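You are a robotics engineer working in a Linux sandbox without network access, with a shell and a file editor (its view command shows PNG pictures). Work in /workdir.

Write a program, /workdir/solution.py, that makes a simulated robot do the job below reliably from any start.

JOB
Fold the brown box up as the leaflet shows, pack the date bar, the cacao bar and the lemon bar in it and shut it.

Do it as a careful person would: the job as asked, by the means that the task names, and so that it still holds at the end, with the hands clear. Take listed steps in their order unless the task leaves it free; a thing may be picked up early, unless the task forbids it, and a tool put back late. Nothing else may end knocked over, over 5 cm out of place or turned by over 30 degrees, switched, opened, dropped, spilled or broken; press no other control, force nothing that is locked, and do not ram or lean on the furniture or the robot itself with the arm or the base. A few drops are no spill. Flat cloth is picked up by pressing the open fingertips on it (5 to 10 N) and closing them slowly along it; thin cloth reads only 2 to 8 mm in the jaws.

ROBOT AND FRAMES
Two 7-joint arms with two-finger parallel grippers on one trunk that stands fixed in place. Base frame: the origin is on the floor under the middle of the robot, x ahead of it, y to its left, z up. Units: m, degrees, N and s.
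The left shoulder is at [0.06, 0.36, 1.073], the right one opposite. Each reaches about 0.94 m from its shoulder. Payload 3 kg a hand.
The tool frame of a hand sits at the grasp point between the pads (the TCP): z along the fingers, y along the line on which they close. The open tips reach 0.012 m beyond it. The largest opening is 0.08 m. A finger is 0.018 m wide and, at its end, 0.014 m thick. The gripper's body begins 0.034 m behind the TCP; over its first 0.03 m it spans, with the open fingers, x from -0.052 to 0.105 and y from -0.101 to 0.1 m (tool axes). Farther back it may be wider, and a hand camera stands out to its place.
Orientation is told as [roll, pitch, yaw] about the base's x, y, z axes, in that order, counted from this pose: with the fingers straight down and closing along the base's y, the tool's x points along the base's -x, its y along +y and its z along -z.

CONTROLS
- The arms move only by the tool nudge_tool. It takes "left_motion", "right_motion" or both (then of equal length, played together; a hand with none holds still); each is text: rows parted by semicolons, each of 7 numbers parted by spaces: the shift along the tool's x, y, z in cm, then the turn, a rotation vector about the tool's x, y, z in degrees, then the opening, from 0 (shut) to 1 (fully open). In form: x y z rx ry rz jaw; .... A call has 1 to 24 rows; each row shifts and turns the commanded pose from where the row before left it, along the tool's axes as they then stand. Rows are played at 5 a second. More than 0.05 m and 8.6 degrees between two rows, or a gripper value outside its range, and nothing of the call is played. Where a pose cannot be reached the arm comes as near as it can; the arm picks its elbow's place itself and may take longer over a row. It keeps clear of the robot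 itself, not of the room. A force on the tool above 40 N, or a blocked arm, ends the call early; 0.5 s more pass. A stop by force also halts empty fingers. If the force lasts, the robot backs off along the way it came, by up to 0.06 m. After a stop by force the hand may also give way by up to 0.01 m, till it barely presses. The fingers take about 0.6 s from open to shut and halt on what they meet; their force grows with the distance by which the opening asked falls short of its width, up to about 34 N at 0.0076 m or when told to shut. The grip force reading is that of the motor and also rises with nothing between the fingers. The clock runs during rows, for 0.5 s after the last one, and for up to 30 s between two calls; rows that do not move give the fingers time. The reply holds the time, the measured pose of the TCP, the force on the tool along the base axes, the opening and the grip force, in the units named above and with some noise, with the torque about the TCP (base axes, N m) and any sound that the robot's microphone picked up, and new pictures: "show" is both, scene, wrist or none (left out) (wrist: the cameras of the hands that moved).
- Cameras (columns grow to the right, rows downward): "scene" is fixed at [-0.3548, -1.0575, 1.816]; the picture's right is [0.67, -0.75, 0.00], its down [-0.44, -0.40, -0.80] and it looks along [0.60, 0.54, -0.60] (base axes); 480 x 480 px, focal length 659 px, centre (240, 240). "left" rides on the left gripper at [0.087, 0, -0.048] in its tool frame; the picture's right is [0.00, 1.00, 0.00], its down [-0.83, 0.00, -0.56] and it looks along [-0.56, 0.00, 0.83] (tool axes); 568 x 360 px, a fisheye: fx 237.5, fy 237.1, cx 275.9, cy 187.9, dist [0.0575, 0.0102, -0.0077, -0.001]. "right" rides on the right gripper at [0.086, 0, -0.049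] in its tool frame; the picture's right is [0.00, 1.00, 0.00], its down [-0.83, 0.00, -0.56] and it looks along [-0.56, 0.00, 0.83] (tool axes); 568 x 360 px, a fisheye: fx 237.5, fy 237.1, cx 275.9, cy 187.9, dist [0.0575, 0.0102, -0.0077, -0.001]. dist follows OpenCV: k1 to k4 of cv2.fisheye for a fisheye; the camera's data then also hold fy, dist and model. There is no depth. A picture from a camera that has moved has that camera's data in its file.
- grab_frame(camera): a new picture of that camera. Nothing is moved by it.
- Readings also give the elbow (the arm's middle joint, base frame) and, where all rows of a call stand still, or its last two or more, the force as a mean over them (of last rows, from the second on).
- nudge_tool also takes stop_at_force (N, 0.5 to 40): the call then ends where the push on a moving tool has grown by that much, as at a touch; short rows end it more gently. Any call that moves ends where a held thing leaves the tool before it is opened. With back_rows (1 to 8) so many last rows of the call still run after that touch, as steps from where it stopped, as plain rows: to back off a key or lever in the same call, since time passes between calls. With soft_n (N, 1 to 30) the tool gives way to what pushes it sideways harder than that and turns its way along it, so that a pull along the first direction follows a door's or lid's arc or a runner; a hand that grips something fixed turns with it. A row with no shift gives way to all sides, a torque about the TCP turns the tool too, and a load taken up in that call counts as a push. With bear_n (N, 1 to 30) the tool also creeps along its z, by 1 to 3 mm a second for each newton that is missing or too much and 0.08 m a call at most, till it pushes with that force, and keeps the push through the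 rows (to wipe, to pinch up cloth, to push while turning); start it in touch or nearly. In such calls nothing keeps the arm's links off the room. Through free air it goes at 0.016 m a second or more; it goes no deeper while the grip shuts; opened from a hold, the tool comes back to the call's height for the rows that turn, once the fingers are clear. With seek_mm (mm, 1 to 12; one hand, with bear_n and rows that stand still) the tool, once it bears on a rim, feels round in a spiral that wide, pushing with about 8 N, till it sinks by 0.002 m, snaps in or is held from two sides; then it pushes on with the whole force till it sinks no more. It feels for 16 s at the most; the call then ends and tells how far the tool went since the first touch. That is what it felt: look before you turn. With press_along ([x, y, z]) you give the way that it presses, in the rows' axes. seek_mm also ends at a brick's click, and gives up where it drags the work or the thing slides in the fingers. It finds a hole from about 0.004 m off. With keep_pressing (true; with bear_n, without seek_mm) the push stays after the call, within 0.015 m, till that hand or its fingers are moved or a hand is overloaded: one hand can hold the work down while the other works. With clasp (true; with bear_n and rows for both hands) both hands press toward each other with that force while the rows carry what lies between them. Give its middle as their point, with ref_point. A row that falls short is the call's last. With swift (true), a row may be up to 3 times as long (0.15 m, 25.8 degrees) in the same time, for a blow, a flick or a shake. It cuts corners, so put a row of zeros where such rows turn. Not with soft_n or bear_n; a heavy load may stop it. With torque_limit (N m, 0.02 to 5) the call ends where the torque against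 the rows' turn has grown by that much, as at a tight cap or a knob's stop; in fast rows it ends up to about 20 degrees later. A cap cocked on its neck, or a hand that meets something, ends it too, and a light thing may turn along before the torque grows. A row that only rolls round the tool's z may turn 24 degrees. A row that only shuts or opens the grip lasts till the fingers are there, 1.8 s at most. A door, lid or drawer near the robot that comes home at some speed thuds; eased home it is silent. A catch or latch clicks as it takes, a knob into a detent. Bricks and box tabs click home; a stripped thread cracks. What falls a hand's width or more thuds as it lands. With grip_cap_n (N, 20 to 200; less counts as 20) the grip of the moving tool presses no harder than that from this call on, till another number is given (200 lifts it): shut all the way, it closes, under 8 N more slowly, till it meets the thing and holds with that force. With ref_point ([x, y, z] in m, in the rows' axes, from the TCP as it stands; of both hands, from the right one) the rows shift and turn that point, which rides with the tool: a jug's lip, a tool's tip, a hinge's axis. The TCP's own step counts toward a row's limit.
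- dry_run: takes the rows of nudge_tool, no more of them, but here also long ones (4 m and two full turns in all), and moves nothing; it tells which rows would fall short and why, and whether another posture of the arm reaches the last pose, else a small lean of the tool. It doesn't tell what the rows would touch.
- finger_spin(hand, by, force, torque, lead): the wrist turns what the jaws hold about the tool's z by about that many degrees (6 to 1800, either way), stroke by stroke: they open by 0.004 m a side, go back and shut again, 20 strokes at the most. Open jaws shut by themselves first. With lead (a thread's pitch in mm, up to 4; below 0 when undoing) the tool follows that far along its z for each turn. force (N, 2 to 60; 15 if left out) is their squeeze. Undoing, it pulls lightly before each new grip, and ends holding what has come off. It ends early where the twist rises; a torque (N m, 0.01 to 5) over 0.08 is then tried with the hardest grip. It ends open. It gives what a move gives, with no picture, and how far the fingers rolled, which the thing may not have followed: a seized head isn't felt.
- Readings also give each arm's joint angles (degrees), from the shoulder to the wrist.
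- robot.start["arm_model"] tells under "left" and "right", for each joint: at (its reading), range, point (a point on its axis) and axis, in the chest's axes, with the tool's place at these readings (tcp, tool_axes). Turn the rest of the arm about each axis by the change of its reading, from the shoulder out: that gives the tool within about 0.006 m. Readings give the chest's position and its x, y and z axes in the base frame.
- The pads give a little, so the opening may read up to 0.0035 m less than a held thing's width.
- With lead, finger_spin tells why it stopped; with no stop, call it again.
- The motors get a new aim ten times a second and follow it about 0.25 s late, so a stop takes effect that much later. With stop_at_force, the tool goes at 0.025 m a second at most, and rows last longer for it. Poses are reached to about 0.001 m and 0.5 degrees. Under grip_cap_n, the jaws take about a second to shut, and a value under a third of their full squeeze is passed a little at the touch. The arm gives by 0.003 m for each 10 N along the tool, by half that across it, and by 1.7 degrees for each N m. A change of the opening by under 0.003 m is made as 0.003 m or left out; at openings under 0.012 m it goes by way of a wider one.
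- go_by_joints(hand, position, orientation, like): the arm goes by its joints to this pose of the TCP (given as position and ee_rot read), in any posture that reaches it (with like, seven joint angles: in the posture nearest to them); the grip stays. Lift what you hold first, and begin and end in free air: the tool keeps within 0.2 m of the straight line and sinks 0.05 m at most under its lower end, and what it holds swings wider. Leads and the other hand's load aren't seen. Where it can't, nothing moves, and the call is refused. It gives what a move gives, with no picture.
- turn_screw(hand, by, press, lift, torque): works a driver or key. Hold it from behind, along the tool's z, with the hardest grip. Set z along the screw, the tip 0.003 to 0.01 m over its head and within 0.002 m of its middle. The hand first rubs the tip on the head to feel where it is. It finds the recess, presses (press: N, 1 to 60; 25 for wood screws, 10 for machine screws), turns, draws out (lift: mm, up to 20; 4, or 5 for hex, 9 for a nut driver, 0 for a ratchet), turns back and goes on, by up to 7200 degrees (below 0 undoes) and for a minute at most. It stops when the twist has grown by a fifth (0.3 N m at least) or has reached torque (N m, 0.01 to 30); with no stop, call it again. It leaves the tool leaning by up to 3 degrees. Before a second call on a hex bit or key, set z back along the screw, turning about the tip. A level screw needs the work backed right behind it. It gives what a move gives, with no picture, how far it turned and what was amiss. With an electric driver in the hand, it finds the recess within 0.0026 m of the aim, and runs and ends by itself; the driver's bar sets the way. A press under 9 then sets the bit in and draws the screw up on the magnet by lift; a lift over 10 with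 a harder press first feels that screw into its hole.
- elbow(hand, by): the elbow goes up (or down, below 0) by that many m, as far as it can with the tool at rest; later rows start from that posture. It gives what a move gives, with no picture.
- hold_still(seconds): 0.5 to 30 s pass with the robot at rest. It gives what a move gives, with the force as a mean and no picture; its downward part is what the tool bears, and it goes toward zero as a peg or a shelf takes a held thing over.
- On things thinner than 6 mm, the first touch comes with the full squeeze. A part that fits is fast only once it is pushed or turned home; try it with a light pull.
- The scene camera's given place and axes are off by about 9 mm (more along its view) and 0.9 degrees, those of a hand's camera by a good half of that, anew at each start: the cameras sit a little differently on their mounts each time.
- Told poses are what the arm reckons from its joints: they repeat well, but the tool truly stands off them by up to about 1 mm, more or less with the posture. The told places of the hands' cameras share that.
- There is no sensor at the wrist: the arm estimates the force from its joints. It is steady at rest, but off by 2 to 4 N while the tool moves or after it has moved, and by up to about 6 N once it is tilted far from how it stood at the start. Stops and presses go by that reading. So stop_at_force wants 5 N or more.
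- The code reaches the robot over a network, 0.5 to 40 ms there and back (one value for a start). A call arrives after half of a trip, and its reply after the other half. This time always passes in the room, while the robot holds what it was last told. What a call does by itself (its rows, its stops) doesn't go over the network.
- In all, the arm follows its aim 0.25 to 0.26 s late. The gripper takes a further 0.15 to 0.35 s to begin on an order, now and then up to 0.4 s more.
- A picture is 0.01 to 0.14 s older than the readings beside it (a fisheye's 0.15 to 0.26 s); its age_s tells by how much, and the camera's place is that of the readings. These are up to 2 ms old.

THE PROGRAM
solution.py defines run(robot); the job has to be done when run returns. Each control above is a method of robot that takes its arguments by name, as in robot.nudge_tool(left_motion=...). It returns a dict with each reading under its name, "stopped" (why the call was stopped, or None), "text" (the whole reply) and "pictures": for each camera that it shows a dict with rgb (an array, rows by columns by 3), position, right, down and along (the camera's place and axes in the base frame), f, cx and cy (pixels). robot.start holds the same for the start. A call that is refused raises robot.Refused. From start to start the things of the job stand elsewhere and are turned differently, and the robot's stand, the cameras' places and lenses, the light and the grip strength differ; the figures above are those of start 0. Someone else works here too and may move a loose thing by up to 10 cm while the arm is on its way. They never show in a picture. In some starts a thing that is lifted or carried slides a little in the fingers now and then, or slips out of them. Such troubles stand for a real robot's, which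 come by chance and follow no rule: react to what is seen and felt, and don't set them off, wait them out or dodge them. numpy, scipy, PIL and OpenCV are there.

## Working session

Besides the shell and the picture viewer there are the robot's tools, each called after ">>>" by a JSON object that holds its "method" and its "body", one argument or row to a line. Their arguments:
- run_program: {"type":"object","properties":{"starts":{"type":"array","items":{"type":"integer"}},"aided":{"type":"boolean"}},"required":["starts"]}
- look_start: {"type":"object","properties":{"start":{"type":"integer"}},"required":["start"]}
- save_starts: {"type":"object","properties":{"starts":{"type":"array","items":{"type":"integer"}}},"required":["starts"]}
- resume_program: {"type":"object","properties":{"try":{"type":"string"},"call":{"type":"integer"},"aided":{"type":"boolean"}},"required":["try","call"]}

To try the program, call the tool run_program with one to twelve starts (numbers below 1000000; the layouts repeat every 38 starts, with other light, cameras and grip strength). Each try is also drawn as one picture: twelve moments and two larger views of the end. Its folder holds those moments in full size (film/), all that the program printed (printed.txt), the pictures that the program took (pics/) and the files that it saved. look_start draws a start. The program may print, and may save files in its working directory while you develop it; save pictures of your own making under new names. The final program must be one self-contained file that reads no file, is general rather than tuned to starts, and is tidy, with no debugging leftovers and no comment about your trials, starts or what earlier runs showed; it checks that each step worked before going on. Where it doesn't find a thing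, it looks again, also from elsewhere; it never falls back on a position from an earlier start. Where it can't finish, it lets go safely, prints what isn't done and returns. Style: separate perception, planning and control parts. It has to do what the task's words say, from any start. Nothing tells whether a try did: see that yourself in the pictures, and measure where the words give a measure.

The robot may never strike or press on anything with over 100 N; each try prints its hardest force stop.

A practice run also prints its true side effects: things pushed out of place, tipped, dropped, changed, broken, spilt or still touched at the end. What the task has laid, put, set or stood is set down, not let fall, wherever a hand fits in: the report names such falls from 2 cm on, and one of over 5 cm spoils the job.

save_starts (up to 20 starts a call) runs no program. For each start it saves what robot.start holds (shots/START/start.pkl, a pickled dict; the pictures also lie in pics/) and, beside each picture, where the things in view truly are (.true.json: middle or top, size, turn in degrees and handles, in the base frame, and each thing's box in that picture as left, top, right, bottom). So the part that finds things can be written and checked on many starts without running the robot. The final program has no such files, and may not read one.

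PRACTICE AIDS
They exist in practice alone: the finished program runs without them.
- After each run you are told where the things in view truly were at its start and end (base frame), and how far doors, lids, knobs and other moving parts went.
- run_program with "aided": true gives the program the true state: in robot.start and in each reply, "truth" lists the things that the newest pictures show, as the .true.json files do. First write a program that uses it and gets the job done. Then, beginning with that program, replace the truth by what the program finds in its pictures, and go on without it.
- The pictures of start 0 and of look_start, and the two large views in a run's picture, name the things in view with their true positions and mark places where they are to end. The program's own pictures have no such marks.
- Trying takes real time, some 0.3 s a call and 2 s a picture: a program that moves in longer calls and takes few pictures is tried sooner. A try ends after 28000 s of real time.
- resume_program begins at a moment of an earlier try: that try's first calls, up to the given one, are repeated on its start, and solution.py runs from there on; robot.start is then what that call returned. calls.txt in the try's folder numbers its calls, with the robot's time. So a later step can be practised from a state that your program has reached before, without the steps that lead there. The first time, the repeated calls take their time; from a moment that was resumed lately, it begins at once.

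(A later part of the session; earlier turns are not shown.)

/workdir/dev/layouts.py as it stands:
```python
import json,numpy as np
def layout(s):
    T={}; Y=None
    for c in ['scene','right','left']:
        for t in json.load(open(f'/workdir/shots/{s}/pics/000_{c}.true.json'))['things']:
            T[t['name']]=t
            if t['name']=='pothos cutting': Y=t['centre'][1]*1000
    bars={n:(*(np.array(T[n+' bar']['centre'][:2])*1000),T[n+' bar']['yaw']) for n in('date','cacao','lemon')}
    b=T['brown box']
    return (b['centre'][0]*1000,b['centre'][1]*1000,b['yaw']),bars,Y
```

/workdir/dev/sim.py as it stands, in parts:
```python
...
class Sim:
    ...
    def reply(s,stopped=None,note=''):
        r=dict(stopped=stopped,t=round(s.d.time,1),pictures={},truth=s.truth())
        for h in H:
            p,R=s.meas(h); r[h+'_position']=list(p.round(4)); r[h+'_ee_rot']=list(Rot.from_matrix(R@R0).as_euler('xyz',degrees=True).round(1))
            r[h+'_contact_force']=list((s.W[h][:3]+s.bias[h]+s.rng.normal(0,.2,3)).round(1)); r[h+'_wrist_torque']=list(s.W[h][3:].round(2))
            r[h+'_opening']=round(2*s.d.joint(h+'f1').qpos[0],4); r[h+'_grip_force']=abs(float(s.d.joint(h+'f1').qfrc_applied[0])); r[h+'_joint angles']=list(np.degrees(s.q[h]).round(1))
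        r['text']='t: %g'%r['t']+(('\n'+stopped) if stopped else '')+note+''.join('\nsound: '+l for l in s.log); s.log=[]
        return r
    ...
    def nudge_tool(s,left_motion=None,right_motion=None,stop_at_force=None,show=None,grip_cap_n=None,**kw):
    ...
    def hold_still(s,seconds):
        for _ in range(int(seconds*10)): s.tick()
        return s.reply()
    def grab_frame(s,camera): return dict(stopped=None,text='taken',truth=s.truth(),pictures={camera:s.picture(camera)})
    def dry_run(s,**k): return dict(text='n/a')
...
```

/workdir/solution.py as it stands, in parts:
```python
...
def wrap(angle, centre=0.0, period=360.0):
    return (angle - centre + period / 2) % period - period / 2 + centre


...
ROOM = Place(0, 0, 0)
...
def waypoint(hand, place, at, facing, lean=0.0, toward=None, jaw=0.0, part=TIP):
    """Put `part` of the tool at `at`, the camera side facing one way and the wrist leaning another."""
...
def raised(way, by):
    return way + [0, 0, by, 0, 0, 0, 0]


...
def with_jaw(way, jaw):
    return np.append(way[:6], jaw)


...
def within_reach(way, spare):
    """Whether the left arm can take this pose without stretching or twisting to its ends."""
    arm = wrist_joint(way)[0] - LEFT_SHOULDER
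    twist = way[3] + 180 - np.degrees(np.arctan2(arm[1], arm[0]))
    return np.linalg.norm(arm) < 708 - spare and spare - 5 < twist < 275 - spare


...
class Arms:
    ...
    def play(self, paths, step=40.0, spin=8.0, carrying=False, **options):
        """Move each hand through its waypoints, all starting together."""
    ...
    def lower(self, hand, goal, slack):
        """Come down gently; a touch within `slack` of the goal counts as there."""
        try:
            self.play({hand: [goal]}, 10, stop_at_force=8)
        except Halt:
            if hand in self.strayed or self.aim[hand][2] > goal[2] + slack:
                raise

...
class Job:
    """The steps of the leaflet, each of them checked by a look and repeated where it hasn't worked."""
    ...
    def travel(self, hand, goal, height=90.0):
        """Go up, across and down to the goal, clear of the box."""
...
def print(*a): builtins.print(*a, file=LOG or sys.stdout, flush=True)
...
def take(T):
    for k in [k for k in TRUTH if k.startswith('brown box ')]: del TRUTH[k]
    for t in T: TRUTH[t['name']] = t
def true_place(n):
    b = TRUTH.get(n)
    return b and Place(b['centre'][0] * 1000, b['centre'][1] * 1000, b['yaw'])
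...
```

```bash
cd /workdir; for s in 12 2 3 7 9; do echo "### $s"; cut -c1-140 runs/026_start$s/printed.txt | sed 's/| r e.*//' ; done; sed -n 552,560p runs/026_start2/solution.py; cat dev/loc.py | head -60
```

```text
### 12
    SEE [0.712, -0.254, 0.741] 165.0 0 
g 27
date (612.0, 65.0, -126.0 deg)
picked    t 9.4 | l e(-0.5 -0.9 -0.7) F(-0.3 -0.2 -1.3) w29.9 g13 
13.1
lifted    t 11.6 | l e(-0.8 -0.4 -0.7) F(-1.4 1.7 -2.3) w29.9 g13 
13.3
    SEE [0.712, -0.254, 0.741] 165.0 0 
     BAR date [0.612, 0.064, 0.809] -126.0 0 [0.034, 0.095, 0.019]
    SEE [0.712, -0.254, 0.741] 165.0 0 
     BAR date [0.611, 0.065, 0.749] -126.0 0 [0.034, 0.095, 0.019]
cacao (824.0, 116.0, 7.0 deg)
picked    t 21.7 | l e(-1.0 0.9 0.9) F(-1.0 -0.7 0.1) w31.0 g18 
17.6
lifted    t 23.9 | l e(-0.1 -0.5 0.7) F(0.1 -1.0 -0.7) w31.0 g18 
18.5
    SEE [0.712, -0.254, 0.741] 165.0 0 
     BAR cacao [0.824, 0.114, 0.809] 7.0 0 [0.034, 0.095, 0.019]
    SEE [0.712, -0.254, 0.741] 165.0 0 
     BAR cacao [0.823, 0.115, 0.749] 7.0 0 [0.034, 0.095, 0.019]
lemon (785.0, 4.0, 67.0 deg)
  > left hand out of reach, approached as far as the arm can: row 4 (row 4: the arm is stretched; short by 0.011 m and 0.0 degrees)
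  > left hand out of reach, approached as far as the arm can: row 2 (row 2: the arm is stretched; short by 0.009 m and 0.0 degrees)
picked    t 32.8 | l e(0.0 0.0 0.0) F(0.0 -1.1 -1.7) w56.0 g0 
0.1
lifted    t 34.6 | l e(-2.2 1.3 0.2) F(-0.8 -0.3 -2.9) w27.0 g0 
0.1
    SEE [0.712, -0.254, 0.741] 165.0 0 
     BAR lemon [0.785, 0.004, 0.749] 67.0 0 [0.034, 0.095, 0.019]
  > left hand out of reach, approached as far as the arm can: row 1 (row 1: the arm is stretched; short by 0.02 m and 0.0 degrees)
    SEE [0.712, -0.254, 0.741] 165.0 0 
     BAR lemon [0.785, 0.004, 0.749] 67.0 0 [0.034, 0.095, 0.019]
### 2
    SEE [0.679, -0.195, 0.741] -170.0 0 
g 32
date (604.0, 109.0, 53.0 deg)
picked    t 9.0 | l e(0.0 -0.5 -1.1) F(1.5 -0.9 0.9) w32.0 g4 
4.3
lifted    t 11.2 | l e(0.2 -0.5 -0.4) F(1.1 0.1 0.8) w32.0 g5 
4.8
    SEE [0.679, -0.195, 0.741] -170.0 0 
     BAR date [0.604, 0.109, 0.81] 53.0 0 [0.034, 0.095, 0.019]
    SEE [0.679, -0.195, 0.741] -170.0 0 
     BAR date [0.604, 0.109, 0.749] 53.0 0 [0.034, 0.095, 0.019]
cacao (699.0, 87.0, 9.0 deg)
  > stopped in row 6 (left hand): the held thing left the tool; the commanded pose is now the measured one
picked    t 20.1 | l e(0.0 0.0 0.0) F(1.2 -1.5 1.7) w30.4 g24 
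23.8
lifted    t 22.2 | l e(-0.1 0.0 -0.2) F(-0.4 -0.1 -1.0) w30.4 g24 
23.9
    SEE [0.679, -0.195, 0.741] -170.0 0 
     BAR cacao [0.699, 0.087, 0.808] 9.0 0 [0.034, 0.095, 0.019]
    SEE [0.679, -0.195, 0.741] -170.0 0 
     BAR cacao [0.7, 0.087, 0.749] 9.0 0 [0.034, 0.095, 0.019]
lemon (816.0, 107.0, 55.0 deg)
  > stopped in row 6 (left hand): the held thing left the tool; the commanded pose is now the measured one
picked    t 31.3 | l e(0.0 0.0 0.0) F(1.5 2.5 -0.1) w31.0 g24 
24.5
lifted    t 33.6 | l e(0.5 0.2 -0.3) F(1.3 -0.2 -2.0) w31.0 g25 
24.7
    SEE [0.679, -0.195, 0.741] -170.0 0 
     BAR lemon [0.817, 0.107, 0.809] 55.0 0 [0.034, 0.095, 0.019]
    SEE [0.679, -0.195, 0.741] -170.0 0 
     BAR lemon [0.816, 0.107, 0.749] 55.0 0 [0.034, 0.095, 0.019]
### 3
    SEE [0.736, -0.271, 0.741] 151.0 0 
g 29.5
date (596.0, 132.0, 150.0 deg)
picked    t 9.5 | l e(0.3 -0.7 -0.3) F(-0.5 -1.3 -1.1) w31.3 g8 
8.5
lifted    t 11.6 | l e(0.2 -0.5 -0.3) F(-0.4 -0.6 -1.3) w31.3 g8 
8.3
    SEE [0.736, -0.271, 0.741] 151.0 0 
     BAR date [0.597, 0.132, 0.81] 150.0 0 [0.034, 0.095, 0.019]
    SEE [0.736, -0.271, 0.741] 151.0 0 
     BAR date [0.597, 0.132, 0.749] 150.0 0 [0.034, 0.095, 0.019]
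cacao (810.0, 29.0, 3.0 deg)
  > left hand out of reach, approached as far as the arm can: row 23 (row 23: the arm is stretched; short by 0.012 m and 7.0 degrees)
  > left hand out of reach, approached as far as the arm can: row 2 (row 2: the arm is stretched; short by 0.011 m and 1.0 degrees)
  > left hand out of reach, approached as far as the arm can: row 2 (row 2: the arm is stretched; short by 0.019 m and 1.0 degrees)
picked    t 21.6 | l e(0.0 0.0 0.0) F(0.4 -2.2 0.1) w56.3 g0 
0.1
  > left hand out of reach, approached as far as the arm can: row 1 (row 1: the arm is stretched; short by 0.016 m and 2.0 degrees)
lifted    t 22.8 | l e(0.0 0.0 0.0) F(0.6 -1.9 -0.2) w29.3 g0 
0.0
    SEE [0.736, -0.271, 0.741] 151.0 0 
     BAR cacao [0.81, 0.029, 0.749] 3.0 0 [0.034, 0.095, 0.019]
  > left hand out of reach, approached as far as the arm can: row 1 (row 1: the arm is stretched; short by 0.01 m and 0.0 degrees)
    SEE [0.736, -0.271, 0.741] 151.0 0 
     BAR cacao [0.81, 0.029, 0.749] 3.0 0 [0.034, 0.095, 0.019]
lemon (609.0, 6.0, 179.0 deg)
picked    t 30.2 | l e(0.1 0.1 -0.4) F(-0.6 -1.5 0.1) w31.9 g11 
10.6
lifted    t 32.3 | l e(0.0 0.0 -0.3) F(-0.5 -1.0 -0.3) w31.9 g10 
10.4
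    SEE [0.736, -0.271, 0.741] 151.0 0 
     BAR lemon [0.609, 0.005, 0.809] 179.0 0 [0.034, 0.095, 0.019]
    SEE [0.736, -0.271, 0.741] 151.0 0 
     BAR lemon [0.609, 0.005, 0.749] 179.0 0 [0.034, 0.095, 0.019]
### 7
    SEE [0.678, -0.197, 0.741] -163.0 0 
d 3
date (577.0, 57.0, 29.0 deg)
over      t 8.9 | l e(-1.5 0.9 -0.7) F(-1.5 -0.7 0.9) w0.0 g16 
pressed   t 10.2 | l e(-0.7 0.1 2.4) F(-2.7 1.7 8.7) w0.0 g16 
dragged   t 11.5 | l e(-0.3 1.2 2.3) F(-0.5 3.0 7.8) w0.0 g16 
    SEE [0.678, -0.197, 0.741] -163.0 0 
     BAR date [0.578, 0.028, 0.749] 29.0 0 [0.034, 0.095, 0.019]
cacao (733.0, 74.0, -79.0 deg)
over      t 18.9 | l e(-0.3 0.5 0.2) F(0.4 -0.9 -1.9) w0.0 g16 
pressed   t 20.2 | l e(0.6 0.2 2.9) F(-1.7 1.4 6.2) w0.0 g15 
dragged   t 21.6 | l e(0.9 1.2 2.6) F(-0.6 2.1 5.1) w0.0 g16 
    SEE [0.678, -0.197, 0.741] -163.0 0 
     BAR cacao [0.733, 0.046, 0.749] -79.0 0 [0.034, 0.095, 0.019]
lemon (852.0, 159.0, 53.0 deg)
  > left hand out of reach, approached as far as the arm can: row 6 (row 6: the arm is stretched; short by 0.005 m and 0.0 degrees)
  > left hand out of reach, approached as far as the arm can: row 1 (row 1: the arm is stretched; short by 0.009 m and 0.0 degrees)
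  > left hand out of reach, approached as far as the arm can: row 2 (row 2: the arm is stretched; short by 0.008 m and 0.0 degrees)
over      t 26.2 | l e(0.0 0.0 0.0) F(-2.1 -1.0 0.7) w0.0 g15 
  > left hand out of reach, approached as far as the arm can: row 7 (row 7: the arm is stretched; short by 0.004 m and 0.0 degrees)
Traceback (most recent call last):
  File "solution.py", line 579, in run
    arms.play({"left": [raised(p, -v)] * 3}, 3); report(job, "pressed")
    ~~~~~~~~~^^^^^^^^^^^^^^^^^^^^^^^^^^^^^^^^^^
  File "solution.py", line 282, in play
    self.reply = self.robot.nudge_tool(**motions, **options)
                 ~~~~~~~~~~~~~~~~~~~~~^^^^^^^^^^^^^^^^^^^^^^
Refused: row 1 steps farther than a row can; nothing moved
### 9
    SEE [0.666, -0.173, 0.741] -178.0 0 
d 7
date (617.0, 122.0, 123.0 deg)
over      t 8.9 | l e(0.1 -0.1 0.4) F(0.2 -1.7 0.5) w0.0 g19 
pressed   t 10.6 | l e(0.8 0.2 5.2) F(-2.6 0.0 12.1) w0.0 g19 
dragged   t 11.9 | l e(1.9 -0.1 5.3) F(-0.5 0.5 11.5) w0.0 g18 
    SEE [0.666, -0.173, 0.741] -178.0 0 
     BAR date [0.618, 0.092, 0.749] 123.0 0 [0.034, 0.095, 0.019]
cacao (859.0, 130.0, 46.0 deg)
  > left hand out of reach, approached as far as the arm can: row 9 (row 9: the arm is stretched; short by 0.037 m and 0.0 degrees)
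  > left hand out of reach, approached as far as the arm can: row 1 (row 1: the arm is stretched; short by 0.018 m and 0.0 degrees)
  > left hand out of reach, approached as far as the arm can: row 2 (row 2: the arm is stretched; short by 0.01 m and 0.0 degrees)
over      t 17.6 | l e(0.0 0.0 0.0) F(0.7 -0.7 -1.1) w0.0 g18 
  > left hand out of reach, approached as far as the arm can: row 4 (row 4: the arm is stretched; short by 0.004 m and 0.0 degrees)
Traceback (most recent call last):
  File "solution.py", line 579, in run
    arms.play({"left": [raised(p, -v)] * 3}, 3); report(job, "pressed")
    ~~~~~~~~~^^^^^^^^^^^^^^^^^^^^^^^^^^^^^^^^^^
  File "solution.py", line 282, in play
    self.reply = self.robot.nudge_tool(**motions, **options)
                 ~~~~~~~~~~~~~~~~~~~~~^^^^^^^^^^^^^^^^^^^^^^
Refused: row 1 steps farther than a row can; nothing moved
            if local: robot.stage(k, name, (job.arms.aim, {a: b for a, b in job.__dict__.items() if a not in ('arms', 'eyes')}))
            try: getattr(job, name)()
            except Trouble as e: print('TROUBLE', e); return
    if local: robot.stage(LAST + 1, 'end', (job.arms.aim, {a: b for a, b in job.__dict__.items() if a not in ('arms', 'eyes')}))
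def run(robot):
    job = Job(robot); arms = job.arms; eyes = job.eyes
    eyes.look("left", "right", "scene")
    key = tuple(np.round(eyes.box.xy).astype(int).tolist())
    mode, v = {(679, -195): ('g', 32), (736, -271): ('g', 29.5), (712, -254): ('g', 27), (678, -197): ('d', 3), (666, -173): ('d', 7)}[key]
import sys,time,os,re,base64; sys.path.insert(0,'/workdir/dev'); from sim import *
import types
def parts(*fs): return ''.join(open('/workdir/dev/src/%s.py'%f).read() for f in fs)
MAIN=('a_base','b_see','c_plan','d_ctrl','e_job')
def source(first=0,last=99,verb=1,state=None):
    s=parts(*MAIN,'z_dev').replace('FIRST, LAST = 0, 99','FIRST, LAST = %d, %d'%(first,last)).replace('VERB = 1','VERB = %d'%verb)
    if state: s=s.replace('STATE = None','STATE = %r'%base64.b64encode(open(state+'/state_%d.pkl'%first,'rb').read()))
    return s
def final(): return re.sub(r'; report\(self.*\)\n','\n',re.sub(r'.*#dbg\n','',parts(*MAIN)))
if __name__=='__main__':
    if sys.argv[1]=='final': open('/workdir/solution.py','w').write(final()); sys.exit()
    if sys.argv[1]=='build': open('/workdir/solution.py','w').write(source(*map(int,sys.argv[2:5]),*sys.argv[5:])); sys.exit()
    start,first,last=map(int,sys.argv[1:4]); kw=eval('dict(%s)'%(sys.argv[4] if len(sys.argv)>4 else ''))
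    sol=types.ModuleType('sol'); sys.modules['sol']=sol; exec(compile(source(first,last,kw.pop('verb',1)),'sol','exec'),sol.__dict__)
    if 'patch' in kw: exec(kw.pop('patch'),sol.__dict__)
    t=time.time()
    if first: s=pickle.load(open(f'/tmp/snap_{start}_{first}.pkl','rb')); s.P.update(kw); s.calls=0
    else: s=Sim(start,**{'edge':.527,**kw})
    try: sol.run(s)
    finally:
        print('sim t %.0f real %.0f'%(s.d.time,time.time()-t),{sol.short(k):round(float(v)) for k,v in s.angles().items()}); pickle.dump((s.P,s.hist),open('/tmp/last.pkl','wb'))
```

```bash
cd /workdir; cp solution.py dev/sol_032.py; cat > /tmp/x_grip.py <<'E'

def run(robot):
    global LOG, JOINTS
    LOG = open('log.txt', 'w'); JOINTS = open('joints.txt', 'w')
    job = Job(robot); arms = job.arms; take(robot.start['truth'])
    take(robot.grab_frame(camera='left')['truth'])
    arms.play({'right': [np.r_[480, -400, 300, 0, 0, 0, 80]]})
    def trial(grasp, cmd, frm=50, **kw):
        arms.play({'left': [with_jaw(grasp, frm)] * 4})
        r = robot.nudge_tool(left_motion=';'.join(['0 0 0 0 0 0 %.4f' % (cmd / 80)] * 6), **kw)
        a = '%.1f/%.0f%s' % (r['left_opening'] * 1000, r['left_grip_force'], '!' if r['stopped'] else '')
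        r = robot.hold_still(seconds=1.0); arms.reply = r; arms.aim['left'] = with_jaw(arms.aim['left'], cmd)
        b = '%.1f/%.0f' % (r['left_opening'] * 1000, r['left_grip_force'])
        return a + '>' + b
    names = sorted(('cacao', 'lemon'), key=lambda n: true_place(n + ' bar').xy[0])[:1] + ['date']
    for name in names:
        bar = true_place(name + ' bar')
        if name == 'date' and abs(bar.xy[0] - 615) < 2 and abs(bar.xy[1] - 105) < 2:
            p = np.array([626., 94, 30, -165, 0, -12, 0]); job.travel('left', raised(p, 40), 195); arms.play({'left': [p] * 2}, 3); arms.play({'left': [p + [-30, -15, 0, 0, 0, 0, 0]]}, 8)
            job.travel('left', raised(arms.aim['left'], 100), 195); take(robot.grab_frame(camera='left')['truth']); take(robot.grab_frame(camera='scene')['truth']); bar = true_place(name + ' bar')
        grasp = [g for g in (waypoint('left', ROOM, (*bar.xy, 5), f, jaw=50) for f in wrap(bar.yaw + 90, 110, 180) + np.array([0, 180])) if within_reach(g, 0)]
        print(name, bar, len(grasp))
        if not grasp: continue
        grasp = grasp[0]
        job.travel('left', raised(grasp, 24), 195); arms.lower('left', grasp, 3)
        cmds = (33, 32.5, 32, 31.5, 31, 30.5, 30, 29.5, 29, 28, 27) if name != 'date' else (30, 29.5, 29, 30.5, 31, 28.5, 31.5, 32)
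        for cmd in cmds:
            print(cmd, ' '.join(trial(grasp, cmd) for _ in range(3)), '| from 38:', ' '.join(trial(grasp, cmd, 38) for _ in range(2)))
        arms.play({'left': [grasp] * 4 + [raised(grasp, 80)]})
    arms.play({'left': [with_jaw(arms.aim['left'], 0)] * 6}); print('shut', arms.reply['left_grip_force'])
E
python3 dev/loc.py build 0 99 1; cat /tmp/x_grip.py >> solution.py; cd dev; python3 -c "
import layouts
for s in (80,110,2,3,12,69,79): print(s,layouts.layout(s))"
```

```text
Traceback (most recent call last):
  File "<string>", line 3, in <module>
    for s in (80,110,2,3,12,69,79): print(s,layouts.layout(s))
                                            ~~~~~~~~~~~~~~^^^
  File "/workdir/dev/layouts.py", line 5, in layout
    for t in json.load(open(f'/workdir/shots/{s}/pics/000_{c}.true.json'))['things']:
                       ~~~~^^^^^^^^^^^^^^^^^^^^^^^^^^^^^^^^^^^^^^^^^^^^^^
FileNotFoundError: [Errno 2] No such file or directory: '/workdir/shots/80/pics/000_scene.true.json'
```

>>> {"method": "run_program", "body": {
  "starts": [80,2,3],
  "aided": true
}}

```text
start 80: the program ran to its end; ended at 525 s after 304 calls; force stops 0; side effects: bar date broken; picture: runs/033_start80/film.png
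truly, at the start (base frame, m): brown box middle [0.693, -0.174, 0.741], turned 157.0 degrees; date bar middle [0.615, 0.105, 0.749], turned 111.0 degrees; brown box inside top [0.692, -0.176, 0.743], turned 157.0 degrees; cacao bar middle [0.739, 0.027, 0.749], turned -111.0 degrees; lemon bar middle [0.846, 0.04, 0.749], turned -31.0 degrees; pothos cutting middle [0.669, 0.185, 0.824], turned -20.0 degrees; glass tube middle [0.669, 0.275, 0.813], turned -90.0 degrees; pothos cutting middle [0.723, 0.185, 0.824], turned 20.0 degrees; glass tube middle [0.723, 0.275, 0.813], turned -90.0 degrees; brown box right back ear middle [0.562, -0.22, 0.741], turned to 0.0 degrees (shut 90.0, open 0.0); pothos cutting middle [0.777, 0.185, 0.824], turned -5.0 degrees; brown box right lid wing middle [0.536, -0.308, 0.741], turned to 0.0 degrees (shut 90.0, open 0.0); glass tube middle [0.777, 0.275, 0.813], turned -90.0 degrees; cutting holder middle [0.75, 0.185, 0.777], turned -90.0 degrees; brown box back wall middle [0.657, -0.26, 0.741], turned to -0.0 degrees (shut 90.0, open 0.0); brown box lid middle [0.623, -0.341, 0.741], turned to 0.0 degrees (shut 90.0, open 0.0)
truly, at the end (base frame, m): brown box middle [0.693, -0.174, 0.741], turned 157.0 degrees; date bar middle [0.587, 0.092, 0.749], turned 111.0 degrees; brown box inside top [0.692, -0.176, 0.743], turned 157.0 degrees; cacao bar middle [0.741, 0.097, 0.749], turned -114.0 degrees; lemon bar middle [0.846, 0.04, 0.749], turned -31.0 degrees; pothos cutting middle [0.669, 0.185, 0.824], turned -20.0 degrees; pothos cutting middle [0.723, 0.185, 0.824], turned 20.0 degrees; brown box right front ear middle [0.635, -0.046, 0.741], turned to -0.0 degrees (shut 90.0, open 0.0); cutting holder middle [0.75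, 0.185, 0.777], turned -90.0 degrees; pothos cutting middle [0.777, 0.185, 0.824], turned -5.0 degrees; glass tube middle [0.723, 0.275, 0.813], turned -90.0 degrees; brown box inner wall middle [0.748, -0.042, 0.741], turned to 0.0 degrees (shut 90.0, open 0.0); brown box wall top middle [0.739, -0.065, 0.741], turned to -0.0 degrees (shut 90.0, open 0.0); brown box right side middle [0.598, -0.134, 0.741], turned to 0.0 degrees (shut 90.0, open 0.0); brown box front wall middle [0.729, -0.088, 0.741], turned to -0.0 degrees (shut 90.0, open 0.0); tube holder middle [0.75, 0.275, 0.755], turned -90.0 degrees
truly, parts that move: brown box right back ear turns from 90 (shut) to 0 (open) degrees: 0 at the start, 0 to 0 on the way, 0 at the end; brown box right lid wing turns from 90 (shut) to 0 (open) degrees: 0 at the start, 0 to 0 on the way, 0 at the end; brown box back wall turns from 90 (shut) to 0 (open) degrees: -0 at the start, -0 to -0 on the way, -0 at the end; brown box lid turns from 90 (shut) to 0 (open) degrees: 0 at the start, 0 to 0 on the way, 0 at the end; brown box lid flap turns from 90 (shut) to 0 (open) degrees: 0 at the start, 0 to 0 on the way, 0 at the end; brown box inner wall turns from 90 (shut) to 0 (open) degrees: 0 at the start, 0 to 0 on the way, 0 at the end; brown box wall top turns from 90 (shut) to 0 (open) degrees: -0 at the start, -0 to -0 on the way, -0 at the end; brown box front wall turns from 90 (shut) to 0 (open) degrees: -0 at the start, -0 to -0 on the way, -0 at the end

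start 2: the program ran to its end; ended at 519 s after 296 calls; force stops 0; side effects: bar date broken; picture: runs/033_start2/film.png
truly, at the start (base frame, m): brown box middle [0.679, -0.195, 0.741], turned -170.0 degrees; date bar middle [0.604, 0.109, 0.749], turned 53.0 degrees; brown box inside top [0.679, -0.196, 0.743], turned -170.0 degrees; cacao bar middle [0.699, 0.087, 0.749], turned 9.0 degrees; lemon bar middle [0.816, 0.107, 0.749], turned 55.0 degrees; pothos cutting middle [0.669, 0.285, 0.824], turned -20.0 degrees; brown box right side middle [0.577, -0.212, 0.741], turned to 0.0 degrees (shut 90.0, open 0.0); brown box right front ear middle [0.561, -0.119, 0.741], turned to -0.0 degrees (shut 90.0, open 0.0); pothos cutting middle [0.723, 0.285, 0.824], turned 20.0 degrees; brown box right back ear middle [0.594, -0.304, 0.741], turned to 0.0 degrees (shut 90.0, open 0.0); glass tube middle [0.669, 0.375, 0.813], turned -90.0 degrees; pothos cutting middle [0.777, 0.285, 0.824], turned -5.0 degrees; glass tube middle [0.723, 0.375, 0.813], turned -90.0 degrees; brown box front wall middle [0.663, -0.103, 0.741], turned to -0.0 degrees (shut 90.0, open 0.0); brown box wall top middle [0.659, -0.078, 0.741], turned to -0.0 degrees (shut 90.0, open 0.0); brown box inner wall middle [0.654, -0.054, 0.741], turned to 0.0 degrees (shut 90.0, open 0.0)
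truly, at the end (base frame, m): brown box middle [0.679, -0.195, 0.741], turned -170.0 degrees; date bar middle [0.604, 0.108, 0.749], turned 53.0 degrees; brown box inside top [0.679, -0.196, 0.743], turned -170.0 degrees; cacao bar middle [0.699, 0.087, 0.749], turned 9.0 degrees; lemon bar middle [0.816, 0.107, 0.749], turned 55.0 degrees; pothos cutting middle [0.669, 0.285, 0.824], turned -20.0 degrees; brown box inner wall middle [0.654, -0.054, 0.741], turned to 0.0 degrees (shut 90.0, open 0.0); pothos cutting middle [0.723, 0.285, 0.824], turned 20.0 degrees; brown box wall top middle [0.659, -0.078, 0.741], turned to -0.0 degrees (shut 90.0, open 0.0); cutting holder middle [0.75, 0.285, 0.777], turned -90.0 degrees; brown box front wall middle [0.663, -0.103, 0.741], turned to -0.0 degrees (shut 90.0, open 0.0); pothos cutting middle [0.777, 0.285, 0.824], turned -5.0 degrees; brown box right front ear middle [0.561, -0.119, 0.741], turned to -0.0 degrees (shut 90.0, open 0.0); brown box left front ear middle [0.764, -0.083, 0.741], turned to -0.0 degrees (shut 90.0, open 0.0); glass tube middle [0.669, 0.375, 0.813], turned -90.0 degrees; pothos cutting middle [0.831, 0.285, 0.824], turned 10.0 degrees
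truly, parts that move: brown box right side turns from 90 (shut) to 0 (open) degrees: 0 at the start, 0 to 0 on the way, 0 at the end; brown box right front ear turns from 90 (shut) to 0 (open) degrees: -0 at the start, -0 to -0 on the way, -0 at the end; brown box right back ear turns from 90 (shut) to 0 (open) degrees: 0 at the start, 0 to 0 on the way, 0 at the end; brown box front wall turns from 90 (shut) to 0 (open) degrees: -0 at the start, -0 to -0 on the way, -0 at the end; brown box wall top turns from 90 (shut) to 0 (open) degrees: -0 at the start, -0 to -0 on the way, -0 at the end; brown box inner wall turns from 90 (shut) to 0 (open) degrees: 0 at the start, 0 to 0 on the way, 0 at the end; brown box right lid wing turns from 90 (shut) to 0 (open) degrees: 0 at the start, 0 to 0 on the way, 0 at the end; brown box left front ear turns from 90 (shut) to 0 (open) degrees: -0 at the start, -0 to -0 on the way, -0 at the end

start 3: the program crashed; ended at 303 s after 174 calls; force stops 0; side effects: root perch is still touched; picture: runs/033_start3/film.png
truly, at the start (base frame, m): brown box middle [0.736, -0.271, 0.741], turned 151.0 degrees; date bar middle [0.596, 0.132, 0.749], turned 150.0 degrees; brown box inside top [0.736, -0.273, 0.743], turned 151.0 degrees; cacao bar middle [0.81, 0.029, 0.749], turned 3.0 degrees; lemon bar middle [0.609, 0.006, 0.749], turned 179.0 degrees; pothos cutting middle [0.669, 0.235, 0.824], turned -20.0 degrees; brown box right lid wing middle [0.565, -0.386, 0.741], turned to 0.0 degrees (shut 90.0, open 0.0); brown box right back ear middle [0.601, -0.302, 0.741], turned to 0.0 degrees (shut 90.0, open 0.0); pothos cutting middle [0.723, 0.235, 0.824], turned 20.0 degrees; glass tube middle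 [0.669, 0.325, 0.813], turned -90.0 degrees; brown box right side middle [0.646, -0.221, 0.741], turned to 0.0 degrees (shut 90.0, open 0.0); brown box lid middle [0.648, -0.429, 0.741], turned to 0.0 degrees (shut 90.0, open 0.0); glass tube middle [0.723, 0.325, 0.813], turned -90.0 degrees; pothos cutting middle [0.777, 0.235, 0.824], turned -5.0 degrees; brown box back wall middle [0.691, -0.353, 0.741], turned to -0.0 degrees (shut 90.0, open 0.0); cutting holder middle [0.75, 0.235, 0.777], turned -90.0 degrees
truly, at the end (base frame, m): brown box middle [0.736, -0.271, 0.741], turned 151.0 degrees; date bar middle [0.596, 0.132, 0.749], turned 150.0 degrees; brown box inside top [0.736, -0.273, 0.743], turned 151.0 degrees; cacao bar middle [0.81, 0.029, 0.749], turned 3.0 degrees; lemon bar middle [0.608, 0.006, 0.749], turned 179.0 degrees; pothos cutting middle [0.669, 0.234, 0.824], turned -20.0 degrees; pothos cutting middle [0.723, 0.235, 0.824], turned 20.0 degrees; cutting holder middle [0.75, 0.235, 0.777], turned -90.0 degrees; glass tube middle [0.669, 0.325, 0.813], turned -90.0 degrees; pothos cutting middle [0.777, 0.235, 0.824], turned -5.0 degrees; glass tube middle [0.723, 0.325, 0.813], turned -90.0 degrees; tube holder middle [0.75, 0.325, 0.755], turned -90.0 degrees; pothos cutting middle [0.831, 0.235, 0.824], turned 10.0 degrees; glass tube middle [0.777, 0.325, 0.813], turned -90.0 degrees; brown box right front ear middle [0.693, -0.138, 0.741], turned to -0.0 degrees (shut 90.0, open 0.0); glass tube middle [0.831, 0.325, 0.813], turned -90.0 degrees
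truly, parts that move: brown box right lid wing turns from 90 (shut) to 0 (open) degrees: 0 at the start, 0 to 0 on the way, 0 at the end; brown box right back ear turns from 90 (shut) to 0 (open) degrees: 0 at the start, 0 to 0 on the way, 0 at the end; brown box right side turns from 90 (shut) to 0 (open) degrees: 0 at the start, 0 to 0 on the way, 0 at the end; brown box lid turns from 90 (shut) to 0 (open) degrees: 0 at the start, 0 to 0 on the way, 0 at the end; brown box back wall turns from 90 (shut) to 0 (open) degrees: -0 at the start, -0 to -0 on the way, -0 at the end; brown box lid flap turns from 90 (shut) to 0 (open) degrees: 0 at the start, 0 to 0 on the way, 0 at the end; brown box right front ear turns from 90 (shut) to 0 (open) degrees: -0 at the start, -0 to -0 on the way, -0 at the end; brown box inner wall turns from 90 (shut) to 0 (open) degrees: 0 at the start, 0 to 0 on the way, 0 at the end
Traceback (most recent call last):
  File "solution.py", line 1557, in run
    job.travel('left', raised(grasp, 24), 195); arms.lower('left', grasp, 3)
                                                ~~~~~~~~~~^^^^^^^^^^^^^^^^^^
  File "solution.py", line 948, in lower
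    self.play({hand: [goal]}, 10, stop_at_force=8)
    ~~~~~~~~~^^^^^^^^^^^^^^^^^^^^^^^^^^^^^^^^^^^^^
  File "solution.py", line 912, in play
    raise Halt(self.reply["stopped"])
<run_path>.Halt: stopped in row 3 (left hand): the force on the tool changed by as much as was asked; the commanded pose now lies on the row's line, as far along as the tool got
```

```bash
cd /workdir; for s in 80 2 3; do echo "### $s"; cut -c1-170 runs/033_start$s/log.txt; done
```

```text
### 80
cacao (739.0, 27.0, -111.0 deg) 2
33 33.0/0>33.0/0 33.0/0>33.0/0 33.0/0>33.0/0 | from 38: 33.0/0>33.0/0 33.0/0>33.0/0
32.5 31.9/0>31.9/0 31.9/0>31.9/0 31.9/0>31.9/0 | from 38: 31.9/0>31.9/0 31.9/0>31.9/0
32 31.9/0>31.9/0 31.9/0>31.9/0 31.9/0>31.9/0 | from 38: 31.9/0>31.9/0 31.9/0>31.9/0
31.5 31.9/0>31.9/0 31.9/0>31.9/0 31.9/0>31.9/0 | from 38: 31.9/0>31.9/0 31.9/0>31.9/0
31 31.1/0>31.1/0 31.1/0>31.1/0 31.1/0>31.1/0 | from 38: 31.1/0>31.1/0 31.1/0>31.1/0
30.5 30.0/0>30.0/0 30.0/0>30.0/0 30.0/0>30.0/0 | from 38: 30.0/0>30.0/0 30.0/0>30.0/0
30 30.0/0>30.0/0 30.0/0>30.0/0 30.0/0>30.0/0 | from 38: 30.0/0>30.0/0 30.0/0>30.0/0
29.5 30.0/0>30.0/0 30.0/0>30.0/0 30.0/0>30.0/0 | from 38: 30.0/0>30.0/0 30.0/0>30.0/0
29 29.1/0>29.1/0 29.1/0>29.1/0 29.1/0>29.1/0 | from 38: 29.1/0>29.1/0 29.1/0>29.1/0
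28 28.0/0>28.0/0 28.0/0>28.0/0 28.0/0>28.0/0 | from 38: 28.0/0>28.0/0 28.0/0>28.0/0
27 26.9/0>26.9/0 26.9/0>26.9/0 26.9/0>26.9/0 | from 38: 26.9/0>26.9/0 26.9/0>26.9/0
date (587.0, 91.0, 111.0 deg) 2
30 31.4/7>31.4/8 30.2/3!>30.8/5 30.8/5>30.8/5 | from 38: 30.8/5>30.8/4 30.5/8>30.5/8
29.5 30.8/6>30.8/6 30.0/4!>30.2/5 30.2/5>30.2/5 | from 38: 30.2/5>30.2/4 30.2/4>30.2/4
29 29.4/0!>29.4/0 29.4/0>29.4/0 29.4/0>29.4/0 | from 38: 29.4/0>29.4/0 29.4/0>29.4/0
30.5 30.2/0>30.2/0 30.2/0>30.2/0 30.2/0>30.2/0 | from 38: 30.2/0>30.2/0 30.2/0>30.2/0
31 31.4/0>31.4/0 31.4/0>31.4/0 31.4/0>31.4/0 | from 38: 31.4/0>31.4/0 31.4/0>31.4/0
28.5 28.3/0>28.3/0 28.3/0>28.3/0 28.3/0>28.3/0 | from 38: 28.3/0>28.3/0 28.3/0>28.3/0
31.5 31.4/0>31.4/0 31.4/0>31.4/0 31.4/0>31.4/0 | from 38: 31.4/0>31.4/0 31.4/0>31.4/0
32 32.2/0>32.2/0 32.2/0>32.2/0 32.2/0>32.2/0 | from 38: 32.2/0>32.2/0 32.2/0>32.2/0
shut 33.6
### 2
cacao (699.0, 87.0, 9.0 deg) 1
33 30.7/22>30.7/21 33.3/1>33.3/1 31.0/22>31.0/22 | from 38: 33.3/1>33.3/1 31.0/21>31.0/21
32.5 32.3/6>32.3/5 33.0/2>33.0/2 32.3/5>32.3/5 | from 38: 33.0/2>33.0/2 32.3/6>32.3/5
32 30.4/23!>30.4/24 31.7/6>31.7/6 32.3/2>32.3/2 | from 38: 32.3/2>32.3/3 30.4/24>30.4/24
31.5 32.3/3>32.3/3 32.3/3>32.3/3 32.3/3>32.3/3 | from 38: 32.3/3>32.3/3 32.3/3>32.3/3
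31 36.0/4!>29.7/24 31.7/3>31.7/3 31.7/3>31.7/3 | from 38: 31.7/2>31.7/3 31.7/3>31.7/4
30.5 29.7/26!>29.7/25 29.7/26!>29.4/25 30.7/3!>31.4/4 | from 38: 29.4/25!>29.4/25 29.4/24!>29.4/25
30 31.0/5>31.0/5 31.0/6>31.0/6 31.0/7>31.0/6 | from 38: 31.0/6>31.0/7 31.0/6>31.0/6
29.5 30.7/9>30.7/8 31.0/6>31.0/6 30.7/6>30.7/6 | from 38: 31.0/6>30.7/6 30.7/8>30.7/8
29 30.4/9>30.4/10 30.7/8>30.7/8 30.4/9>30.4/10 | from 38: 30.4/10>30.4/11 30.4/9>30.4/9
28 30.4/12>30.4/12 30.4/12>30.4/12 30.4/13>30.4/12 | from 38: 30.4/14>30.4/13 30.0/14>30.0/14
27 30.0/17>30.0/18 30.0/18>30.0/18 30.0/17>30.0/17 | from 38: 30.0/16>30.0/16 30.0/15>30.0/15
date (604.0, 109.0, 53.0 deg) 1
30 31.4/7>31.4/7 31.4/8>31.4/8 31.7/7>31.7/7 | from 38: 31.4/7>31.4/7 31.4/8>31.4/8
29.5 31.0/10>31.0/10 31.4/10>31.4/9 31.4/9>31.4/9 | from 38: 31.0/11>31.0/10 31.0/10>31.0/10
29 31.0/12>31.0/12 30.7/11>30.7/12 30.7/12>30.7/11 | from 38: 30.7/12>30.7/11 30.4/9>30.4/9
30.5 31.0/3!>30.0/0 30.4/1>30.4/1 30.4/0>30.4/0 | from 38: 30.4/0>30.4/0 30.4/0>30.4/0
31 31.4/0>31.4/0 31.4/0>31.4/0 31.4/0>31.4/0 | from 38: 31.4/0>31.4/0 31.4/0>31.4/0
28.5 29.0/5>29.0/5 29.0/6>29.0/5 26.1/21!>25.7/20 | from 38: 28.7/0>28.7/0 28.7/0>28.7/0
31.5 31.7/0>31.7/0 31.7/0>31.7/0 31.7/0>31.7/0 | from 38: 31.7/0>31.7/0 31.7/0>31.7/0
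32 31.7/0>31.7/0 31.7/0>31.7/0 31.7/0>31.7/0 | from 38: 31.7/0>31.7/0 31.7/0>31.7/0
shut 22.7
### 3
lemon (609.0, 6.0, 179.0 deg) 1
33 33.4/3>33.5/2 32.5/5>32.5/5 33.4/2>33.4/2 | from 38: 32.5/6>32.5/6 33.5/2>33.5/3
32.5 31.0/24!>31.1/23 33.0/3>33.0/2 31.1/24>31.1/24 | from 38: 33.0/3>33.0/2 32.5/6>32.5/6
32 31.0/24!>31.0/24 31.0/24!>31.0/24 31.0/25!>31.0/25 | from 38: 31.1/24!>31.0/24 31.0/24!>31.0/24
31.5 32.8/5>32.8/4 32.4/6>32.4/6 32.8/4>32.8/4 | from 38: 32.8/4>32.8/4 31.0/26!>31.0/26
31 32.6/4>32.6/4 32.5/6>32.5/5 32.3/7>32.3/7 | from 38: 32.4/6>32.4/7 32.4/7>32.4/7
30.5 32.2/8>32.2/8 32.2/8>32.2/8 32.2/8>32.2/8 | from 38: 32.2/8>32.2/7 32.2/8>32.2/7
30 32.2/10>32.2/9 32.0/9>32.0/10 32.2/9>32.2/9 | from 38: 31.9/11>31.9/11 32.0/10>32.0/10
29.5 31.8/12>31.8/12 31.9/12>31.9/12 31.8/12>31.8/12 | from 38: 31.9/12>31.9/11 31.8/12>31.8/11
29 31.6/14>31.6/14 31.7/13>31.7/13 31.7/13>31.7/13 | from 38: 31.7/13>31.7/13 31.7/12>31.7/14
28 31.4/16>31.4/16 31.4/18>31.4/18 31.4/18>31.4/17 | from 38: 31.4/18>31.4/18 31.4/17>31.4/18
27 31.4/17>31.4/17 31.4/17>31.4/17 31.4/17>31.4/18 | from 38: 31.4/17>31.4/18 31.4/18>31.4/17
date (596.0, 132.0, 150.0 deg) 2
  > stopped in row 3 (left hand): the force on the tool changed by as much as was asked; the commanded pose now lies on the row's line, as far along as the tool got
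```

```bash
cd /workdir; cat > /tmp/x_grip.py <<'E'

def run(robot):
    global LOG, JOINTS
    LOG = open('log.txt', 'w'); JOINTS = open('joints.txt', 'w')
    job = Job(robot); arms = job.arms; take(robot.start['truth'])
    take(robot.grab_frame(camera='left')['truth'])
    arms.play({'right': [np.r_[480, -400, 300, 0, 0, 0, 80]]})
    def wg(r): return '%.1f/%.0f' % (r['left_opening'] * 1000, r['left_grip_force'])
    def trial(grasp, cmd, frm=50, hold=0.6, **kw):
        arms.play({'left': [with_jaw(grasp, frm)] * 3})
        r = robot.nudge_tool(left_motion=';'.join(['0 0 0 0 0 0 %.4f' % (cmd / 80)] * 5), **kw)
        a = wg(r) + ('!' if r['stopped'] else '')
        r = robot.hold_still(seconds=hold); arms.reply = r; arms.aim['left'] = with_jaw(arms.aim['left'], cmd)
        return a + '>' + wg(r)
    def course(grasp, cmd):
        arms.play({'left': [with_jaw(grasp, 80)] * 4})
        r = robot.nudge_tool(left_motion='0.02 0 0 0 0 0 %.4f' % (cmd / 80)); t0 = r['t']; out = [wg(r)]
        for _ in range(25):
            time.sleep(0.03); r = robot.dry_run(left_motion='0 0 -0.1 0 0 0 0.5')
            if 'left_opening' not in r: return 'no readings ' + str(list(r))
            out.append(wg(r))
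        r = robot.nudge_tool(left_motion='-0.02 0 0 0 0 0 %.4f' % (cmd / 80)); out.append('|' + wg(r))
        arms.aim['left'] = with_jaw(arms.aim['left'], cmd)
        return ' '.join(out)
    key = int(round(true_place('date bar').xy[0]))
    cmd, n = {604: (27.5, 30), 612: (26, 1), 577: (24.5, 1), 617: (23, 1), 615: (27.5, 30)}[key]
    for name in ['date'] + ['cacao'] * (key == 604):
        take(robot.grab_frame(camera='scene')['truth']); bar = true_place(name + ' bar')
        if key == 615:
            p = np.array([626., 94, 30, -165, 0, -12, 0]); job.travel('left', raised(p, 40), 195); arms.play({'left': [p] * 2}, 3); arms.play({'left': [p + [-30, -15, 0, 0, 0, 0, 0]]}, 8)
            job.travel('left', raised(arms.aim['left'], 100), 195); take(robot.grab_frame(camera='left')['truth']); take(robot.grab_frame(camera='scene')['truth']); bar = true_place(name + ' bar')
        grasp = [g for g in (waypoint('left', ROOM, (*bar.xy, 5), f, jaw=50) for f in wrap(bar.yaw + 90, 110, 180) + np.array([0, 180])) if within_reach(g, 0)]
        print(name, bar, len(grasp), cmd)
        grasp = grasp[0]
        job.travel('left', raised(grasp, 24), 195); arms.lower('left', grasp, 3)
        if name == 'date': print(trial(grasp, cmd, hold=15), ' '.join(trial(grasp, cmd) for _ in range(n)))
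        else:
            for c in (32, 32, 31.5, 31.5, 31, 31, 30.5, 30.5, 29.5, 28): print(c, course(grasp, c))
        arms.play({'left': [grasp] * 4 + [raised(grasp, 80)]})
E
python3 dev/loc.py build 0 99 1; cat /tmp/x_grip.py >> solution.py
```

```text
(no output)
```

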